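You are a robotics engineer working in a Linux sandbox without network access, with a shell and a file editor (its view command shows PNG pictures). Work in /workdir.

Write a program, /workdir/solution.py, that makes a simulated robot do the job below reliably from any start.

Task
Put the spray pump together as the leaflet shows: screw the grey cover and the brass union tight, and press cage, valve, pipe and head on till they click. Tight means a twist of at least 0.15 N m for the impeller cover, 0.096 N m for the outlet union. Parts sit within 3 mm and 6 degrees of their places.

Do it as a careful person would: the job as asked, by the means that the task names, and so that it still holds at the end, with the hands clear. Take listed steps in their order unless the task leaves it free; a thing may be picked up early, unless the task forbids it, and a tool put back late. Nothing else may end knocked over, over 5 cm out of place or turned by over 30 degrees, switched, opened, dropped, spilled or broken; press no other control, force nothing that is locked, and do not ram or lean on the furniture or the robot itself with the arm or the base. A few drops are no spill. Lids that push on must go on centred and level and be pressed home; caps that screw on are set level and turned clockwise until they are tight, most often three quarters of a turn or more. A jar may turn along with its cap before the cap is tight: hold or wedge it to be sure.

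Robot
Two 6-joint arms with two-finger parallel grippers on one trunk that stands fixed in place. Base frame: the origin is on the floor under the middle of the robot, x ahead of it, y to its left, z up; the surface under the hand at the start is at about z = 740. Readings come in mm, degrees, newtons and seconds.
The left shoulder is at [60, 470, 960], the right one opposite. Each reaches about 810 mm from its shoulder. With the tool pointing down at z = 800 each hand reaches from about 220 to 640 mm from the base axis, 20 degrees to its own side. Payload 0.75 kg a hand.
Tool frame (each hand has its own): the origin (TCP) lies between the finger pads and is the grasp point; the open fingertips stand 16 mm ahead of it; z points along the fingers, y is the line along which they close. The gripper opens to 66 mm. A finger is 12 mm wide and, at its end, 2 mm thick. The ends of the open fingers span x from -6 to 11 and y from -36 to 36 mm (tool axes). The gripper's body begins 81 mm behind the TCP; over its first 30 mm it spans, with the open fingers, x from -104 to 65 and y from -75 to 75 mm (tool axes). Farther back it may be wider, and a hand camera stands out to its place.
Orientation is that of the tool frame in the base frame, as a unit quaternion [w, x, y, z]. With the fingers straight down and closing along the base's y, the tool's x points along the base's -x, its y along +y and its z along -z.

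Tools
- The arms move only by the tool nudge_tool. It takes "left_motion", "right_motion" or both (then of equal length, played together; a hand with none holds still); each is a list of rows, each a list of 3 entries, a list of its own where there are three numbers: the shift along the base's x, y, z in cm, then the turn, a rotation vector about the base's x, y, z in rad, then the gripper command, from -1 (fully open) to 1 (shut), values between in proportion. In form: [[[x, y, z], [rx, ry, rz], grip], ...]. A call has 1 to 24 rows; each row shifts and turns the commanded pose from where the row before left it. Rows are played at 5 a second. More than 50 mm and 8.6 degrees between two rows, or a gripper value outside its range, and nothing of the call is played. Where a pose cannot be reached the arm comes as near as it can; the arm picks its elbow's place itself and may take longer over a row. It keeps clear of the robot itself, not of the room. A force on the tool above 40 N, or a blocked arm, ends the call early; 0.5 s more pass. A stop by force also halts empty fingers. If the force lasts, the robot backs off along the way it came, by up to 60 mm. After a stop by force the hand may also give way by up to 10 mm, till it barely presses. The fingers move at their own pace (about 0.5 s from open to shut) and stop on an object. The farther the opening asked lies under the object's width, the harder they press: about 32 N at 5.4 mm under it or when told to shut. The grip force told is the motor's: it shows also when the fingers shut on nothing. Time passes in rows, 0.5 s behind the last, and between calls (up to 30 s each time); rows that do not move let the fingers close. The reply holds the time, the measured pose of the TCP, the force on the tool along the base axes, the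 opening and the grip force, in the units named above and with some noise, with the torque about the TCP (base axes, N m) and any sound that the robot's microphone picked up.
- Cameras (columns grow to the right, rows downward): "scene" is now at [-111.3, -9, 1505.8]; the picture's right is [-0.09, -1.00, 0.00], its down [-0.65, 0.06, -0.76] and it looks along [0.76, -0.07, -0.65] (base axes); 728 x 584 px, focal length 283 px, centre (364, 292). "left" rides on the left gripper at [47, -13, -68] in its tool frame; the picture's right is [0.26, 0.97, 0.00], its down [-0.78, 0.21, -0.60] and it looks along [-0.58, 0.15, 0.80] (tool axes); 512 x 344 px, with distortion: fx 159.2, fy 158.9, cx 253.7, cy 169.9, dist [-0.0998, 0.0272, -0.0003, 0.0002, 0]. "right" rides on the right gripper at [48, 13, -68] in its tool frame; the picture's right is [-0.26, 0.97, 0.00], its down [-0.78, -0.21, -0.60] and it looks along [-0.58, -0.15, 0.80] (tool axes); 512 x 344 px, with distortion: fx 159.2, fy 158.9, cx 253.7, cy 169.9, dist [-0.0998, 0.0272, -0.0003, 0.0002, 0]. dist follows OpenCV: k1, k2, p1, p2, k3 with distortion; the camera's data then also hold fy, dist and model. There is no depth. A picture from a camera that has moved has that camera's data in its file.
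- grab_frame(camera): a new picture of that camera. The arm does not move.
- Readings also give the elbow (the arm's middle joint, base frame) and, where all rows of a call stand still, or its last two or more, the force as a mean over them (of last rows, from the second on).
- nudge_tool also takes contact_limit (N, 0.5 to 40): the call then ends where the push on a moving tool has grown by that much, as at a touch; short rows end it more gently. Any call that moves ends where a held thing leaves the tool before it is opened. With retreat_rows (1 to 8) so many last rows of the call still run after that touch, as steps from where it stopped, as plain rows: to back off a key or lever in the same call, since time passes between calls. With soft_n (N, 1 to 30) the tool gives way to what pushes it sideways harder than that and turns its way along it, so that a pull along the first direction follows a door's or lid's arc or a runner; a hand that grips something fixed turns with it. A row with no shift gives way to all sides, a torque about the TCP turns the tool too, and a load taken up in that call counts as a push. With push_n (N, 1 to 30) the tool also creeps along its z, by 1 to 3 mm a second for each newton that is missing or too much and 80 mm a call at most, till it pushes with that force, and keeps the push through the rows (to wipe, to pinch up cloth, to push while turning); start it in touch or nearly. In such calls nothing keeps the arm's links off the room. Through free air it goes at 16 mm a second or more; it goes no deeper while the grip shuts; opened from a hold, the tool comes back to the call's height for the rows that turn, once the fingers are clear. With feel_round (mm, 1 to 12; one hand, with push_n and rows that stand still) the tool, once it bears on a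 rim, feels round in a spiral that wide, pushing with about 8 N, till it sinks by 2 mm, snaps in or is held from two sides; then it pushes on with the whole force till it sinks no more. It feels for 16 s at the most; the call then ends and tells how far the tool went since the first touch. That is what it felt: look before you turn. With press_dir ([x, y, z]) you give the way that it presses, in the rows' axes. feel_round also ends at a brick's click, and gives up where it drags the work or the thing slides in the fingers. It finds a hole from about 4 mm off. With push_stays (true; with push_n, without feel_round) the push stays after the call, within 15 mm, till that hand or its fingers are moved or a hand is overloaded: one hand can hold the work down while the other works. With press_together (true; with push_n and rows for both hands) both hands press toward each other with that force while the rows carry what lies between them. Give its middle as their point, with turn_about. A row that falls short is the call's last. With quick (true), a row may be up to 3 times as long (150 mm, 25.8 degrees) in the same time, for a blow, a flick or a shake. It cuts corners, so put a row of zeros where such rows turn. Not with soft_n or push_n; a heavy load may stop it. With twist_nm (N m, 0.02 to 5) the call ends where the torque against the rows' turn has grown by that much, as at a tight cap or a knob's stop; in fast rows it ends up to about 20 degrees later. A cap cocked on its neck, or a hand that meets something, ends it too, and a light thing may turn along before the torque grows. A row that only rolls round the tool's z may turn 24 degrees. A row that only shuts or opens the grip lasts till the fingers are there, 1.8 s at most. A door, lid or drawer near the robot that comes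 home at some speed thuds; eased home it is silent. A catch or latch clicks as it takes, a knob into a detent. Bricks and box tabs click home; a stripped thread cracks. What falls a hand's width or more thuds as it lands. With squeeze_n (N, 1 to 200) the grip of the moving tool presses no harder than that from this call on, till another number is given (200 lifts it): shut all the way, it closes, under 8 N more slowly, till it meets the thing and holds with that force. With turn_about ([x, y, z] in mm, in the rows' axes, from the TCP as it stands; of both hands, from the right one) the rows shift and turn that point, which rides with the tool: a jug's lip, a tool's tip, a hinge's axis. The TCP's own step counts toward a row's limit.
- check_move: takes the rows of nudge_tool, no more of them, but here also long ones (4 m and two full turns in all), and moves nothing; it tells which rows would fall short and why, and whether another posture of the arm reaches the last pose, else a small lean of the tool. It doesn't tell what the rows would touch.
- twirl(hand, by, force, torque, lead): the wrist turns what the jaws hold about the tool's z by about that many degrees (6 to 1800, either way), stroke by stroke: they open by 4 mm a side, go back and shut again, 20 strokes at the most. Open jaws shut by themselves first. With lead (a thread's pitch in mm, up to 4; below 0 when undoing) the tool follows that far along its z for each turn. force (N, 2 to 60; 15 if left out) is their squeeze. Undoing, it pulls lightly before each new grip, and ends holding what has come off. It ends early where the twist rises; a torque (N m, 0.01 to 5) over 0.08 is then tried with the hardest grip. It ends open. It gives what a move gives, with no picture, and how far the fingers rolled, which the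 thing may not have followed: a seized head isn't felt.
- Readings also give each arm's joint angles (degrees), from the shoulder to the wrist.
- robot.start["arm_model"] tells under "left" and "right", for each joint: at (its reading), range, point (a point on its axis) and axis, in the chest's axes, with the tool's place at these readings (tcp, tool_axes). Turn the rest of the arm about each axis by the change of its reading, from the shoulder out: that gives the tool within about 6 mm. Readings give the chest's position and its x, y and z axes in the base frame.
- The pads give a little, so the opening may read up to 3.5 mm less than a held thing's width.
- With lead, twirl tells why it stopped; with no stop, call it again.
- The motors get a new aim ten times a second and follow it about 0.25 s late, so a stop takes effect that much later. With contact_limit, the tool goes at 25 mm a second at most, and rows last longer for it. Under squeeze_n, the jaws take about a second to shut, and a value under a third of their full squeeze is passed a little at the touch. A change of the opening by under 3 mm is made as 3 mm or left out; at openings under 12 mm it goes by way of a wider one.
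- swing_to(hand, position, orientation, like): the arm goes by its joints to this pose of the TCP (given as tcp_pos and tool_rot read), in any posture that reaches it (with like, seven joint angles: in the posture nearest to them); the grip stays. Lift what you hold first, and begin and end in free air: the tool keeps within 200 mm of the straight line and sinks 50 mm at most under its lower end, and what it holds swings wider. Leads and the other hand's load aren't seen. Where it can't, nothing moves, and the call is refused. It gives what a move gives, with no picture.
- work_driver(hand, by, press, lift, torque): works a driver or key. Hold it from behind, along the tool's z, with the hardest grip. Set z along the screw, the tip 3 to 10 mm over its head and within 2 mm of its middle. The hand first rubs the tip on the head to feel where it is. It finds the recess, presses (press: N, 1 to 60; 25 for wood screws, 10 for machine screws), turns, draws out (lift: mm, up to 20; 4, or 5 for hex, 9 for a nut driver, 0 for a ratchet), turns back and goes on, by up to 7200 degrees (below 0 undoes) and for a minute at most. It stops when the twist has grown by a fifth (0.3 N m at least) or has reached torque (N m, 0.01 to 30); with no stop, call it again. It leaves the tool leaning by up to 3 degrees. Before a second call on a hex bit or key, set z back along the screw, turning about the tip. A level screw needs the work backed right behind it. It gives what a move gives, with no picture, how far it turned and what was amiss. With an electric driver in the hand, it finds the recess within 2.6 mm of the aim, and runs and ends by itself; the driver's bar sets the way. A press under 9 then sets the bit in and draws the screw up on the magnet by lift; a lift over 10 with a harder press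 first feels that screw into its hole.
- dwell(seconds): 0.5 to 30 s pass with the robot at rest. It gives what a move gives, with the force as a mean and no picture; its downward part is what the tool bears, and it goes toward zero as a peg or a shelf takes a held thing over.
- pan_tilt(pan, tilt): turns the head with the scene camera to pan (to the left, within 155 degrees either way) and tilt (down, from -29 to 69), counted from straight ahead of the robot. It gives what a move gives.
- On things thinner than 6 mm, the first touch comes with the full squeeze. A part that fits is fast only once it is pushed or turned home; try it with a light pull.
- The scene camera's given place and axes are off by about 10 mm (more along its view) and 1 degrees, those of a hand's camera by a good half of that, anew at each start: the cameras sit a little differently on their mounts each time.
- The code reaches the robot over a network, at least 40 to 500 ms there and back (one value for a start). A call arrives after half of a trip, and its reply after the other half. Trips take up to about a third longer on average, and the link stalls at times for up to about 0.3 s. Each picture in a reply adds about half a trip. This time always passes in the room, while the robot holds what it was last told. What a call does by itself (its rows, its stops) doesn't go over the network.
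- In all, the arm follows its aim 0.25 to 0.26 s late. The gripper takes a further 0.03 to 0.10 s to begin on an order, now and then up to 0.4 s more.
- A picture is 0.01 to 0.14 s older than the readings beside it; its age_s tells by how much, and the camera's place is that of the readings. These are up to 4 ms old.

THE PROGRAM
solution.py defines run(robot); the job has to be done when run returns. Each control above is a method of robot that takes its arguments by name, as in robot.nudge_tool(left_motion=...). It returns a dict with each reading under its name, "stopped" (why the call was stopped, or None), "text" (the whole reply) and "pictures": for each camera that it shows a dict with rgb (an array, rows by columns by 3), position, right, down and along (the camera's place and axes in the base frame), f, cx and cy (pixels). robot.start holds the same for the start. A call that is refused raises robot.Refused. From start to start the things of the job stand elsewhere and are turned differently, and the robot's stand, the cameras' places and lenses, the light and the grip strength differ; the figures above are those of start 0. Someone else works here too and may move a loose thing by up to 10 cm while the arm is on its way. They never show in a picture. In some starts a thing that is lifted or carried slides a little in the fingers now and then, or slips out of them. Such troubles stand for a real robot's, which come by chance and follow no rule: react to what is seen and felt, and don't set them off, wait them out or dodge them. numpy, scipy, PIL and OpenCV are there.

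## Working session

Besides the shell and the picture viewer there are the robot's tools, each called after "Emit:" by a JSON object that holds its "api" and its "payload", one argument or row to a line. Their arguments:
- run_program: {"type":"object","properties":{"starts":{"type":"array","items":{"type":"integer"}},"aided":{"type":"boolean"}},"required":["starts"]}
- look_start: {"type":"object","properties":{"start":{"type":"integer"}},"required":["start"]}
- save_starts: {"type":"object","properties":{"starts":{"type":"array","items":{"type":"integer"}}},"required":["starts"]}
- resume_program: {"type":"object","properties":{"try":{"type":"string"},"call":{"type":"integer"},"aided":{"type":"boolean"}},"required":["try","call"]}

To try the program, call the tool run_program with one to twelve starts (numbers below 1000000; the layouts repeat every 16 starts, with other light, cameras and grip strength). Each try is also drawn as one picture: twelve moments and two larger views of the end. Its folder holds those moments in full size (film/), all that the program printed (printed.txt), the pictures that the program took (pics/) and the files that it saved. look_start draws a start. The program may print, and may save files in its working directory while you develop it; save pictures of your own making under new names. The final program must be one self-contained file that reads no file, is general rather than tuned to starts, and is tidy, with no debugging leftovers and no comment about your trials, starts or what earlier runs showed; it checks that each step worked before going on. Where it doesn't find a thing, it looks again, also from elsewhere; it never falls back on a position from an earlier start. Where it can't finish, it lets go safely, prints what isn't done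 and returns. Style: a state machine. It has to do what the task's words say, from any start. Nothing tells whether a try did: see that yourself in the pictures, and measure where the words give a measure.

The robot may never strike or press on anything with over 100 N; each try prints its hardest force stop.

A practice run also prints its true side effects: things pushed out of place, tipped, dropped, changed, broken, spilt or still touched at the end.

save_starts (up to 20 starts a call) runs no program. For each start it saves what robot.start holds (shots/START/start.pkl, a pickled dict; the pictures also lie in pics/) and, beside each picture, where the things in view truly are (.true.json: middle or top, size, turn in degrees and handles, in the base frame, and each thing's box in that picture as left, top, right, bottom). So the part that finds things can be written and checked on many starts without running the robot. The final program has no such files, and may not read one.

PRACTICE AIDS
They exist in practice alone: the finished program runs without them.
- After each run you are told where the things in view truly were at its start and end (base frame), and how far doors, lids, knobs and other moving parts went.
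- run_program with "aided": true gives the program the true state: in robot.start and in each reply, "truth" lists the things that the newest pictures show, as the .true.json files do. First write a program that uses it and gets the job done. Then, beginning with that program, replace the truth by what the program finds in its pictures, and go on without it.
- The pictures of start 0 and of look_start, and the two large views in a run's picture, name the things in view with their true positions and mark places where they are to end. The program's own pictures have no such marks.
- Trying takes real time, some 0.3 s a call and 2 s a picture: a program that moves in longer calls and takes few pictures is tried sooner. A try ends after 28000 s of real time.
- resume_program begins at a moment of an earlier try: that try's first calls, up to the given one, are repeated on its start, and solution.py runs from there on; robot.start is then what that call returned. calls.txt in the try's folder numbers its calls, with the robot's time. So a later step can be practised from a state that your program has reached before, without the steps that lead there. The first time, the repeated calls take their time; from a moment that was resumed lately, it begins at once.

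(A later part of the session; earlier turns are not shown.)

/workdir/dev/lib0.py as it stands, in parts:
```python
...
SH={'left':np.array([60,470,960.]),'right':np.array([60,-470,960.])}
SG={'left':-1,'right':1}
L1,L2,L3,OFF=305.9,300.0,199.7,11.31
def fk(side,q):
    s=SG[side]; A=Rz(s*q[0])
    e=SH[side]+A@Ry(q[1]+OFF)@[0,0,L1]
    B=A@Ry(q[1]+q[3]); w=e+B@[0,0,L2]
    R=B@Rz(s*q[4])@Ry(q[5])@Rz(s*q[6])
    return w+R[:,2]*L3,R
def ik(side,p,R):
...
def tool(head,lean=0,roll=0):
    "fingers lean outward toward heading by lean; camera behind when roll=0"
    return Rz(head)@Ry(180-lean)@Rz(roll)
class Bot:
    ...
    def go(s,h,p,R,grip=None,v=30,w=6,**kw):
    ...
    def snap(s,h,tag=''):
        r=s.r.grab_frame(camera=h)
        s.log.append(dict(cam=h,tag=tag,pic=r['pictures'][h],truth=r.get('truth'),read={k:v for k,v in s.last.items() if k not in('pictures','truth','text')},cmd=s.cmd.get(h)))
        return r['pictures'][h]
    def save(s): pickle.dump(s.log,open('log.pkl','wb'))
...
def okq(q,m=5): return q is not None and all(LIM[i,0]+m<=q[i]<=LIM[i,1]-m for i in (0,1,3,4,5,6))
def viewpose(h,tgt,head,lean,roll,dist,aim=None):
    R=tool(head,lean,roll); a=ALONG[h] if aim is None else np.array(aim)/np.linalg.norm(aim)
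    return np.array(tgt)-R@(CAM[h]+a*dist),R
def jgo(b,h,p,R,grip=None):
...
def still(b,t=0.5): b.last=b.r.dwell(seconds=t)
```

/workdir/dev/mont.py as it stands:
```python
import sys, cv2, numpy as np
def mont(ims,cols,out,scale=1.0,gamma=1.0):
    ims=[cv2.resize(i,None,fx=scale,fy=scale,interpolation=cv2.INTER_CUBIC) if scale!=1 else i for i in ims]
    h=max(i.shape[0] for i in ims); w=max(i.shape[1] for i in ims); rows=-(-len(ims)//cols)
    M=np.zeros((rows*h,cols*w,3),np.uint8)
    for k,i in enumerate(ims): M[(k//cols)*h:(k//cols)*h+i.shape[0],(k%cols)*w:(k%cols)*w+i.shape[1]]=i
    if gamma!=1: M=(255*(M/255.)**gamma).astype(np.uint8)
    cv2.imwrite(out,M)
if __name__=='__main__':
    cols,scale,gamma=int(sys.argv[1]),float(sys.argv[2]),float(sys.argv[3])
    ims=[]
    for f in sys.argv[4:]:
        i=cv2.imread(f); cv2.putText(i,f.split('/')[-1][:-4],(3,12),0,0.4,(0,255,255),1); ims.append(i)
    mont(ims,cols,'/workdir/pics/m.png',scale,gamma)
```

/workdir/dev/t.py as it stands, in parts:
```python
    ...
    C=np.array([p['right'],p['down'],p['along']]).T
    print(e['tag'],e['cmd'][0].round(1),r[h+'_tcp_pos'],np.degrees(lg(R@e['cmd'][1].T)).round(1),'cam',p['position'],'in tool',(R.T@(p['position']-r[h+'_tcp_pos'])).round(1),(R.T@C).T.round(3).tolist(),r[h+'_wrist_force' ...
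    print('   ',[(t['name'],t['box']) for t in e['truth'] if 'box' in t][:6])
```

Emit:
{"api": "run_program", "payload": {
  "starts": [5]
}}

```text
start 5: the program ran to its end; ended at 73 s after 71 calls; force stops 0; side effects: none; picture: runs/005_start5/film.png
truly, at the start (base frame, mm): pump body middle [601.0, -80.0, 771.0], turned -21.0 degrees; impeller middle [546.0, 102.0, 774.0], turned -60.0 degrees; seal ring middle [517.0, 186.0, 763.0], turned -90.0 degrees; coarse filter ring middle [592.0, 169.0, 756.0], turned -82.0 degrees; fine filter ring middle [475.0, 100.0, 755.0], turned -81.0 degrees; impeller cover middle [517.0, 269.0, 769.0], turned -90.0 degrees; filter cage middle [614.0, 287.0, 765.0], turned 110.0 degrees; outlet union middle [642.0, -219.0, 753.0], turned -144.0 degrees; check valve middle [564.0, -266.0, 760.0], turned -54.0 degrees; riser pipe middle [592.0, -220.0, 783.0], turned -87.0 degrees; spray head middle [572.0, -318.0, 764.0], turned -84.0 degrees; folded yellow t-shirt middle [570.0, 777.0, 750.0], turned -91.0 degrees; riser board middle [556.0, -260.0, 750.0], turned -87.0 degrees; filter board middle [559.0, 186.0, 752.0], turned -90.0 degrees; pump leaflet middle [790.0, -20.0, 873.0], turned -90.0 degrees
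truly, at the end (base frame, mm): pump body middle [601.0, -80.0, 771.0], turned -21.0 degrees; impeller middle [546.0, 102.0, 774.0], turned -60.0 degrees; seal ring middle [517.0, 186.0, 763.0], turned -90.0 degrees; coarse filter ring middle [592.0, 169.0, 756.0], turned -82.0 degrees; fine filter ring middle [475.0, 100.0, 755.0], turned -81.0 degrees; impeller cover middle [517.0, 269.0, 769.0], turned -90.0 degrees; filter cage middle [614.0, 287.0, 765.0], turned 110.0 degrees; outlet union middle [642.0, -219.0, 753.0], turned -144.0 degrees; check valve middle [564.0, -266.0, 760.0], turned -54.0 degrees; riser pipe middle [592.0, -220.0, 783.0], turned -87.0 degrees; spray head middle [572.0, -318.0, 764.0], turned -84.0 degrees; filter board middle [559.0, 186.0, 752.0], turned -90.0 degrees; pump leaflet middle [790.0, -20.0, 873.0], turned -90.0 degrees; riser board middle [556.0, -260.0, 750.0], turned -87.0 degrees
f0 [ 380 -330  900] [ 22.  15.   0. 103.   3.  77.  11.]
other [380 110 930] [  33.   15.    0.  110.   67.   45. -103.]
leaf [ 670 -130  960] [ 34.  49.   0.  42. -23.  48.  33.]
leaf [670 -20 960] None
leaf [ 670 -130  890] [ 34.  52.   0.  50. -27.  38.  39.]
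leaf [670 -40 890] None
leaf [670 140 960] [ 33.  48.   0.  46. -22.  46.  33.]
leaf [670  40 960] None
leaf [670 140 890] [ 33.  51.   0.  53. -28.  37.  39.]
leaf [670  40 890] None
```

```bash
cd /workdir; python3 - <<'E'
import sys; sys.path.insert(0,'dev')
from mont import *; import pickle
L=pickle.load(open('runs/005_start5/log.pkl','rb'))
mont([e['pic']['rgb'][::-1,::-1,::-1].copy() for e in L if e['tag']=='leaf'],2,'pics/m.png',1.8)
mont([e['pic']['rgb'][::-1,::-1,::-1].copy() for e in L if e['tag']=='other']+[L[i]['pic']['rgb'][:,:,::-1].copy() for i in (0,2,3,4,5)],3,'pics/z.png',1.2,0.6)
print([(e['cam'],e['read'][e['cam']+'_finger_gap']) for e in L if e['tag']=='gap'])
E
```

```text
[('right', 53.0), ('right', 40.1), ('right', 26.0), ('right', 12.9), ('right', 0.0), ('right', 65.7), ('left', 65.9), ('left', 53.0), ('left', 40.1), ('left', 26.0), ('left', 12.9), ('left', 0.0), ('left', 65.7)]
```

View /workdir/pics/m.png

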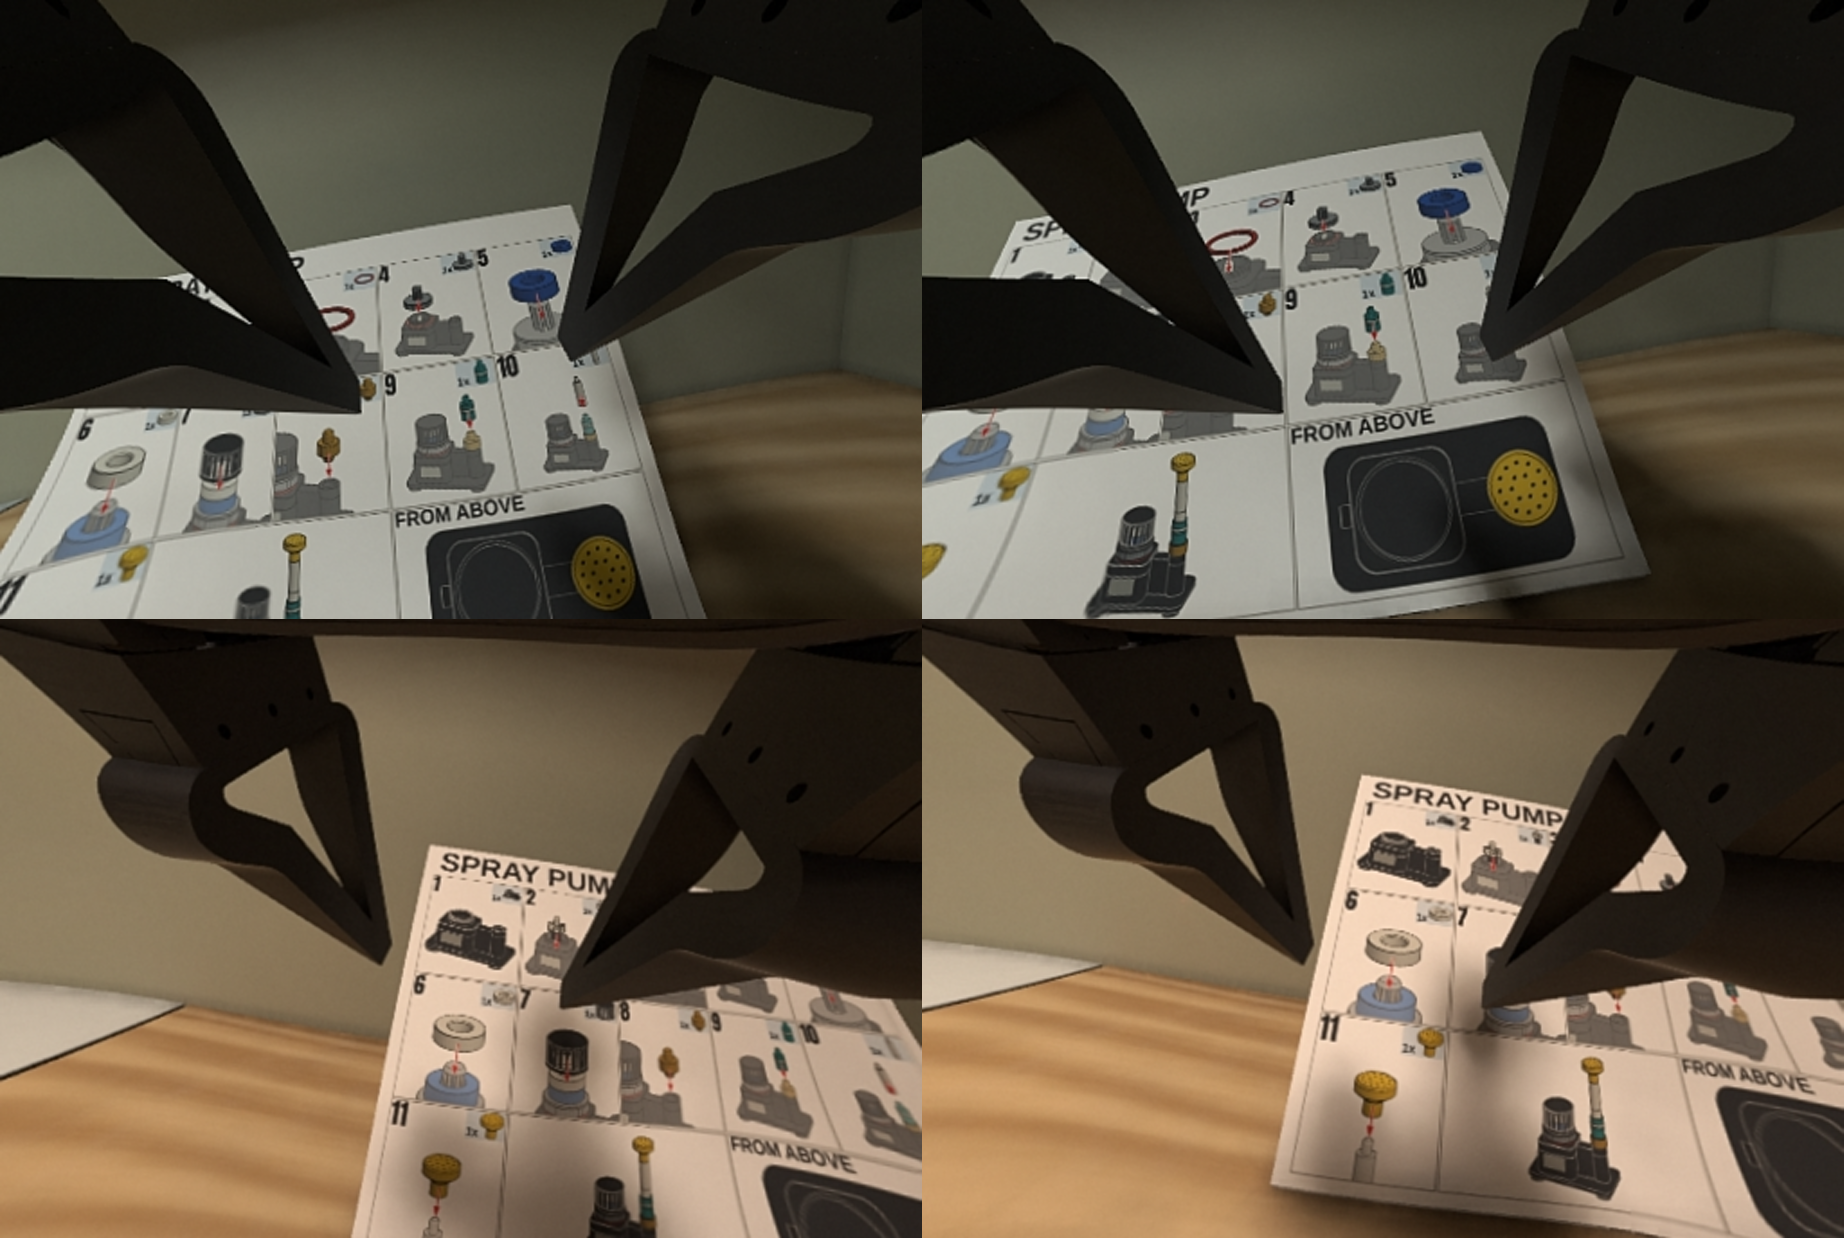

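View /workdir/pics/z.png

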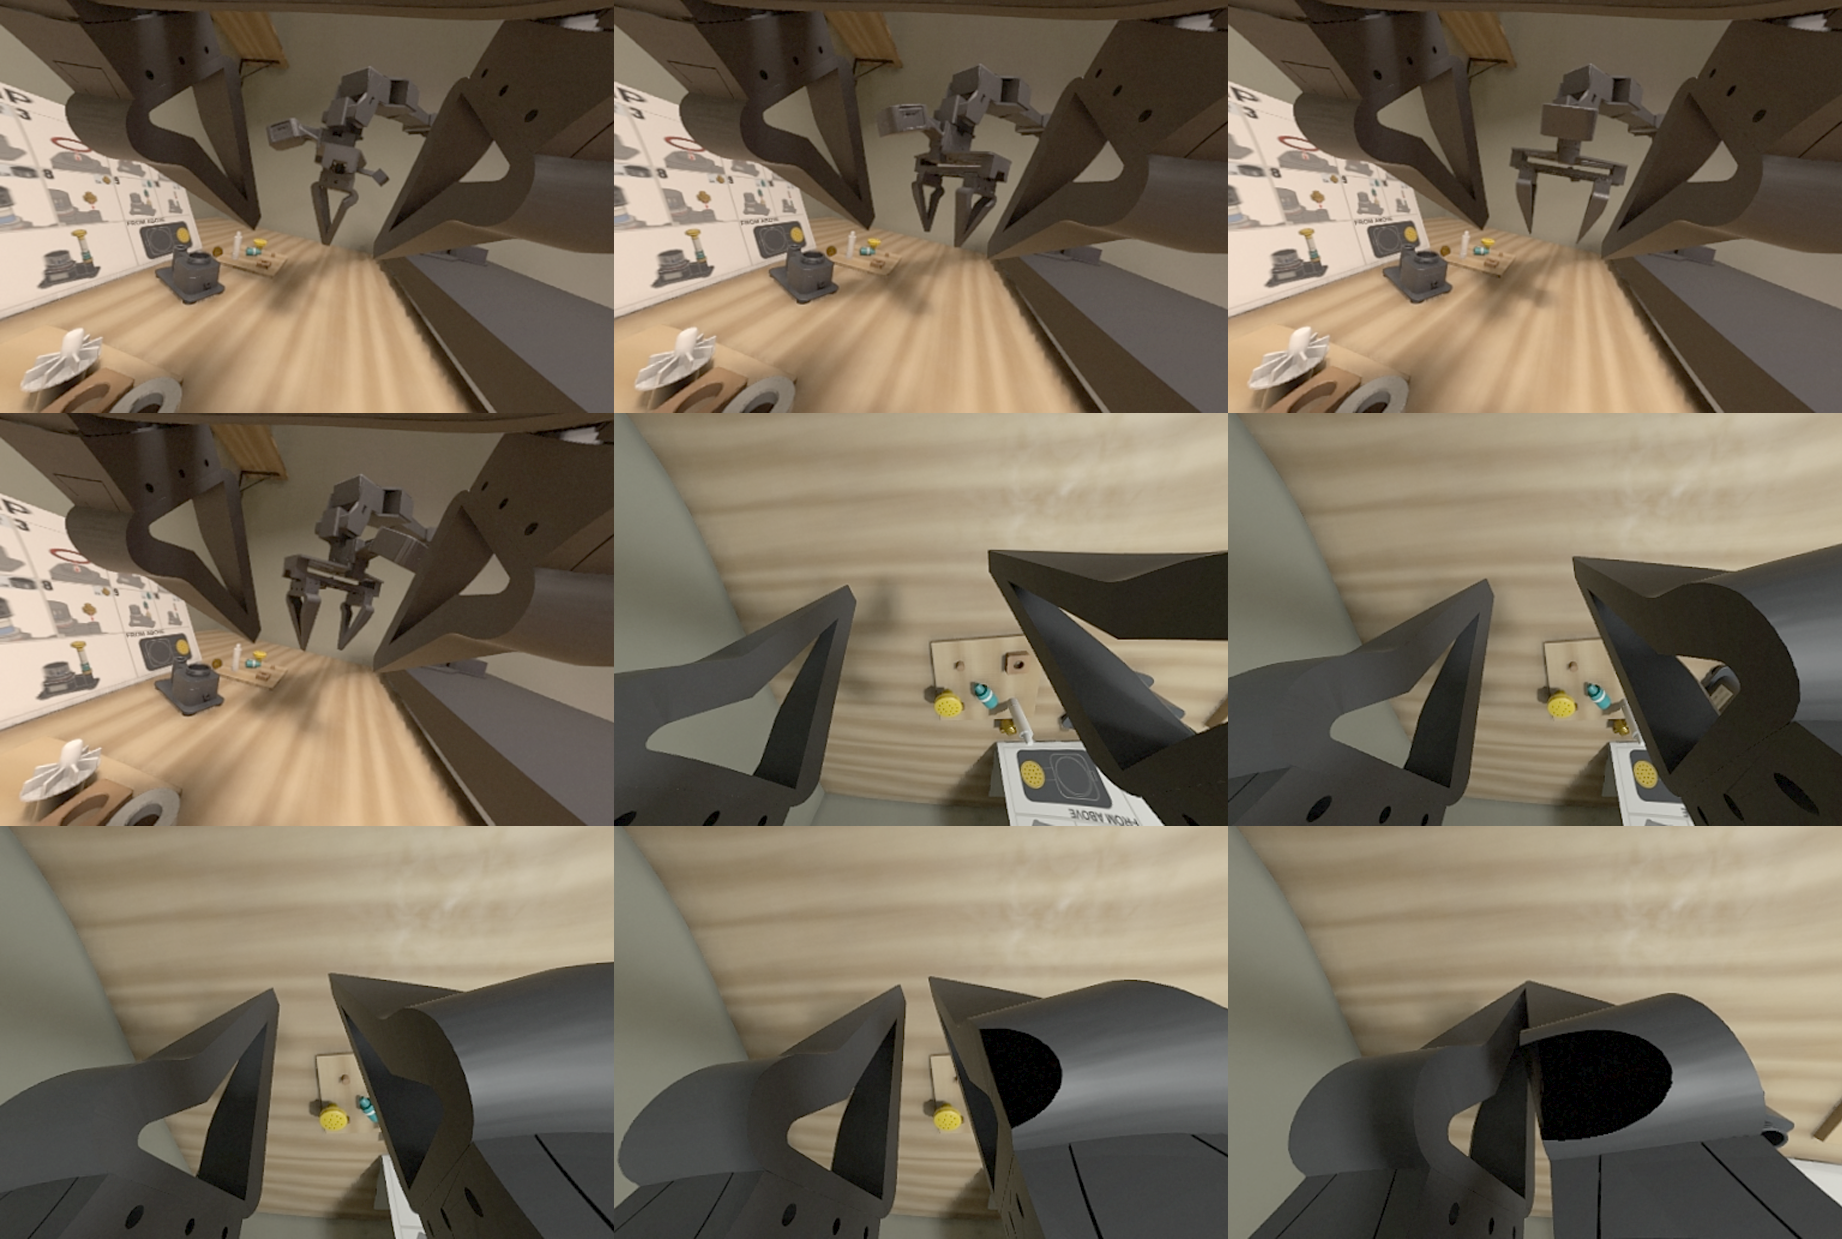

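```bash
cd /workdir
cat >> dev/lib0.py <<'E'
HULL=np.array([[x,y,z] for x,ys,z in [(-6,36,16),(11,36,16),(-12,60,-45),(30,60,-45),(-30,75,-81),(30,75,-81),(65,22,-62),(65,22,-90),(-104,32,-85),(-104,32,-125)] for y in (-ys,0,ys)],float)
def clear(p,R,m=12):
    P=p+HULL@R.T
    zmin=np.where(P[:,0]<215,850,np.where(P[:,0]<425,745,np.where(P[:,1]<-120,820,805)))
    zmin=np.where(P[:,0]>700,1020,zmin)
    return (P[:,2]>zmin+m).all() and (P[:,1]>-600).all()
def pathclear(h,a,b_):
    q0,q1=ik(h,*a),ik(h,*b_)
    return all(clear(*fk(h,q0+(q1-q0)*t),m=8) for t in np.linspace(0,1,25))
E
cat > solution.py <<'E'
import sys; sys.path.insert(0,'/workdir/dev')
from lib0 import *
def run(robot):
    b=Bot(robot); rng=np.random.default_rng(int(robot.start['right_tcp_pos'][0]))
    T={t['name']:t for t in robot.start['truth']}
    park={'left':([330,480,1000],tool(0,0)),'right':([330,-450,1000],tool(0,0))}
    jgo(b,'left',*park['left'])
    for h in ('right','left'):
        jgo(b,h,[330,-250*SG[h],950],tool(0,0))
        for g in (-1,-.6,-.2,.2,-1):
            b.go(h,*b.cmd[h],grip=g); still(b); b.snap(h,'gap')
        names=['pump body','pump body','outlet union','check valve','riser pipe','spray head'] if h=='right' else ['pump body','impeller','seal ring','coarse filter ring','fine filter ring','impeller cover','filter cage']
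        names=[n for n in names if n in T]
        for k in range(42):
            n=names[k%len(names)]; c=np.array(T[n]['centre'])
            rad=math.degrees(math.atan2(c[1]-SH[h][1],c[0]-60))
            for it in range(4000):
                lean=rng.uniform(-25,85); roll=rng.uniform(-60,60) if k%3 else rng.uniform(-170,170)
                aim=[rng.uniform(-.4,.05),rng.uniform(-.25,.25),1]
                p,R=viewpose(h,c,rad+rng.uniform(-70,70),lean,roll,rng.uniform(100,150+it*.05+60*(k%2)),aim)
                q=ik(h,p,R)
                if okq(q,10) and q[5]>15 and abs(q[4])<110 and clear(p,R) and pathclear(h,b.cmd[h],(p,R)): break
            else: print('none',n); continue
            jgo(b,h,p,R); still(b); b.snap(h,n)
        jgo(b,h,*( (b.cmd[h][0]+[-60,0,60],b.cmd[h][1]) ))
        jgo(b,h,*park[h])
    b.snap('scene'); b.log[-1]['truth0']=robot.start['truth']
    b.save()
E
```

```text
(no output)
```

Emit:
{"api": "run_program", "payload": {
  "starts": [3,4,8],
  "aided": true
}}

```text
start 3: the program ran to its end; ended at 363 s after 291 calls; force stops 0; side effects: none; picture: runs/006_start3/film.png
truly, at the start (base frame, mm): pump body middle [593.0, -45.0, 771.0], turned 16.0 degrees; impeller middle [481.0, 110.0, 774.0], turned -2.0 degrees; seal ring middle [517.0, 186.0, 763.0], turned -90.0 degrees; coarse filter ring middle [592.0, 68.0, 756.0], turned -97.0 degrees; fine filter ring middle [579.0, 202.0, 755.0], turned 101.0 degrees; impeller cover middle [517.0, 269.0, 769.0], turned -90.0 degrees; filter cage middle [596.0, 285.0, 765.0], turned -59.0 degrees; outlet union middle [547.0, -190.0, 762.0], turned 162.0 degrees; check valve middle [498.0, -337.0, 753.0], turned 158.0 degrees; riser pipe middle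 [597.0, -211.0, 783.0], turned -90.0 degrees; spray head middle [557.0, -314.0, 764.0], turned 59.0 degrees; folded yellow t-shirt middle [570.0, 776.0, 750.0], turned -91.0 degrees; riser board middle [559.0, -249.0, 750.0], turned -90.0 degrees
truly, at the end (base frame, mm): pump body middle [594.0, -45.0, 771.0], turned 16.0 degrees; impeller middle [481.0, 110.0, 774.0], turned -2.0 degrees; seal ring middle [517.0, 186.0, 763.0], turned -90.0 degrees; coarse filter ring middle [592.0, 68.0, 756.0], turned -97.0 degrees; fine filter ring middle [579.0, 202.0, 755.0], turned 101.0 degrees; impeller cover middle [517.0, 269.0, 769.0], turned -90.0 degrees; filter cage middle [596.0, 285.0, 765.0], turned -59.0 degrees; outlet union middle [547.0, -190.0, 762.0], turned 162.0 degrees; check valve middle [498.0, -337.0, 753.0], turned 158.0 degrees; riser pipe middle [597.0, -211.0, 783.0], turned -90.0 degrees; spray head middle [557.0, -314.0, 764.0], turned 59.0 degrees; riser board middle [559.0, -249.0, 750.0], turned -90.0 degrees

start 4: the program ran to its end; ended at 380 s after 293 calls; force stops 0; side effects: none; picture: runs/006_start4/film.png
truly, at the start (base frame, mm): pump body middle [550.0, -69.0, 771.0], turned 30.0 degrees; impeller middle [507.0, 121.0, 774.0], turned -96.0 degrees; seal ring middle [515.0, 201.0, 763.0], turned -96.0 degrees; coarse filter ring middle [590.0, 112.0, 756.0], turned -96.0 degrees; fine filter ring middle [582.0, 199.0, 755.0], turned -105.0 degrees; impeller cover middle [531.0, 312.0, 769.0], turned 16.0 degrees; filter cage middle [642.0, 265.0, 765.0], turned 49.0 degrees; outlet union middle [549.0, -229.0, 762.0], turned 88.0 degrees; check valve middle [412.0, -280.0, 751.0], turned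 -8.0 degrees; riser pipe middle [590.0, -194.0, 783.0], turned -89.0 degrees; spray head middle [622.0, -296.0, 764.0], turned -9.0 degrees; filter board middle [557.0, 196.0, 752.0], turned -96.0 degrees; riser board middle [552.0, -232.0, 750.0], turned -89.0 degrees
truly, at the end (base frame, mm): pump body middle [550.0, -69.0, 771.0], turned 30.0 degrees; impeller middle [507.0, 121.0, 774.0], turned -96.0 degrees; seal ring middle [515.0, 201.0, 763.0], turned -96.0 degrees; coarse filter ring middle [590.0, 112.0, 756.0], turned -96.0 degrees; fine filter ring middle [582.0, 199.0, 755.0], turned -105.0 degrees; impeller cover middle [531.0, 312.0, 769.0], turned 16.0 degrees; filter cage middle [642.0, 265.0, 765.0], turned 49.0 degrees; outlet union middle [549.0, -229.0, 762.0], turned 88.0 degrees; check valve middle [412.0, -280.0, 751.0], turned -8.0 degrees; riser pipe middle [590.0, -194.0, 783.0], turned -89.0 degrees; spray head middle [622.0, -296.0, 764.0], turned -9.0 degrees; riser board middle [552.0, -232.0, 750.0], turned -89.0 degrees; filter board middle [557.0, 196.0, 752.0], turned -96.0 degrees

start 8: the program ran to its end; ended at 401 s after 294 calls; force stops 0; side effects: none; picture: runs/006_start8/film.png
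truly, at the start (base frame, mm): pump body middle [594.0, -25.0, 771.0], turned -9.0 degrees; impeller middle [486.0, 113.0, 774.0], turned 138.0 degrees; seal ring middle [515.0, 197.0, 763.0], turned -87.0 degrees; coarse filter ring middle [639.0, 135.0, 756.0], turned 51.0 degrees; fine filter ring middle [629.0, 207.0, 755.0], turned -86.0 degrees; impeller cover middle [528.0, 302.0, 769.0], turned 89.0 degrees; filter cage middle [630.0, 295.0, 765.0], turned -161.0 degrees; outlet union middle [498.0, -261.0, 762.0], turned 96.0 degrees; check valve middle [536.0, -143.0, 751.0], turned -105.0 degrees; riser pipe middle [597.0, -211.0, 783.0], turned -90.0 degrees; spray head middle [567.0, -306.0, 764.0], turned -61.0 degrees; riser board middle [559.0, -249.0, 750.0], turned -90.0 degrees; filter board middle [557.0, 199.0, 752.0], turned -87.0 degrees
truly, at the end (base frame, mm): pump body middle [594.0, -25.0, 771.0], turned -9.0 degrees; impeller middle [486.0, 113.0, 774.0], turned 138.0 degrees; seal ring middle [515.0, 197.0, 763.0], turned -87.0 degrees; coarse filter ring middle [639.0, 135.0, 756.0], turned 51.0 degrees; fine filter ring middle [629.0, 207.0, 755.0], turned -86.0 degrees; impeller cover middle [528.0, 302.0, 769.0], turned 89.0 degrees; filter cage middle [630.0, 295.0, 765.0], turned -161.0 degrees; outlet union middle [498.0, -261.0, 762.0], turned 96.0 degrees; check valve middle [536.0, -143.0, 751.0], turned -105.0 degrees; riser pipe middle [597.0, -211.0, 783.0], turned -90.0 degrees; spray head middle [567.0, -306.0, 764.0], turned -61.0 degrees; riser board middle [559.0, -249.0, 750.0], turned -90.0 degrees; filter board middle [557.0, 199.0, 752.0], turned -87.0 degrees
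```

```bash
cd /workdir; cat > dev/crops.py <<'E'
import sys; sys.path.insert(0,'/workdir/dev')
from lib0 import *; from mont import mont; import cv2
def proj(pic,X,C=None,p=None):
    C=np.array([pic['right'],pic['down'],pic['along']]).T if C is None else C; p=pic['position'] if p is None else p
    Y=(X-p)@C; x,y=Y[...,0]/Y[...,2],Y[...,1]/Y[...,2]; r=x*x+y*y
    k1,k2,p1,p2,_=pic.get('dist',np.zeros(5)); g=1+k1*r+k2*r*r
    return np.stack([pic['f']*(x*g+2*p1*x*y+p2*(r+2*x*x))+pic['cx'],pic.get('fy',pic['f'])*(y*g+p1*(r+2*y*y)+2*p2*x*y)+pic['cy']],-1)
def crop(pic,c,half,n=380,C=None,p=None,grid=True):
    pp=pic['position'] if p is None else p
    d=np.array(c)-pp; D=np.linalg.norm(d); d/=D
    r=np.cross(d,[0,0,1]); r/=np.linalg.norm(r); dn=np.cross(d,r)
    s=np.linspace(-half,half,n); X=c+s[None,:,None]*r+s[:,None,None]*dn
    uv=proj(pic,X,C,p).astype(np.float32)
    im=cv2.remap(pic['rgb'][:,:,::-1].copy(),uv[...,0],uv[...,1],cv2.INTER_CUBIC)
    cv2.putText(im,'el%d D%d'%(math.degrees(math.asin(-d[2])),D),(3,14),0,.5,(0,255,255),1)
    if grid:
        for k in range(-int(half//10),int(half//10)+1):
            u=int((k*10+half)/(2*half)*(n-1)); cv2.line(im,(u,n-8),(u,n),(0,255,0)); cv2.line(im,(0,u),(8,u),(0,255,0))
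    return im
if __name__=='__main__':
    ims=[]
    for name,half in eval(sys.argv[1]):
        V=[]
        for s in (3,4,8):
            L=pickle.load(open(f'runs/006_start{s}/log.pkl','rb')); T={t['name']:t for t in L[-1]['truth0']}
            for e in L:
                if e['tag']==name:
                    c=np.array(T[name]['centre']); d=c-e['pic']['position']; D=np.linalg.norm(d)
                    V.append((math.degrees(math.asin(-d[2]/D)),D,e,c))
        V.sort(key=lambda v:v[0]+v[1]*.3); sel=V[:3]+sorted(V,key=lambda v:-v[0]+v[1]*.3)[:2]
        ims+=[crop(e['pic'],c,half) for _,_,e,c in sel]
    mont(ims,5,'pics/m.png',1,.75)
E
python3 dev/crops.py "[('pump body',80),('impeller',45),('seal ring',45),('impeller cover',45),('filter cage',45)]"; cp pics/m.png pics/z.png;  python3 dev/crops.py "[('coarse filter ring',35),('outlet union',35),('check valve',35),('riser pipe',50),('spray head',35)]"
```

```text
(no output)
```

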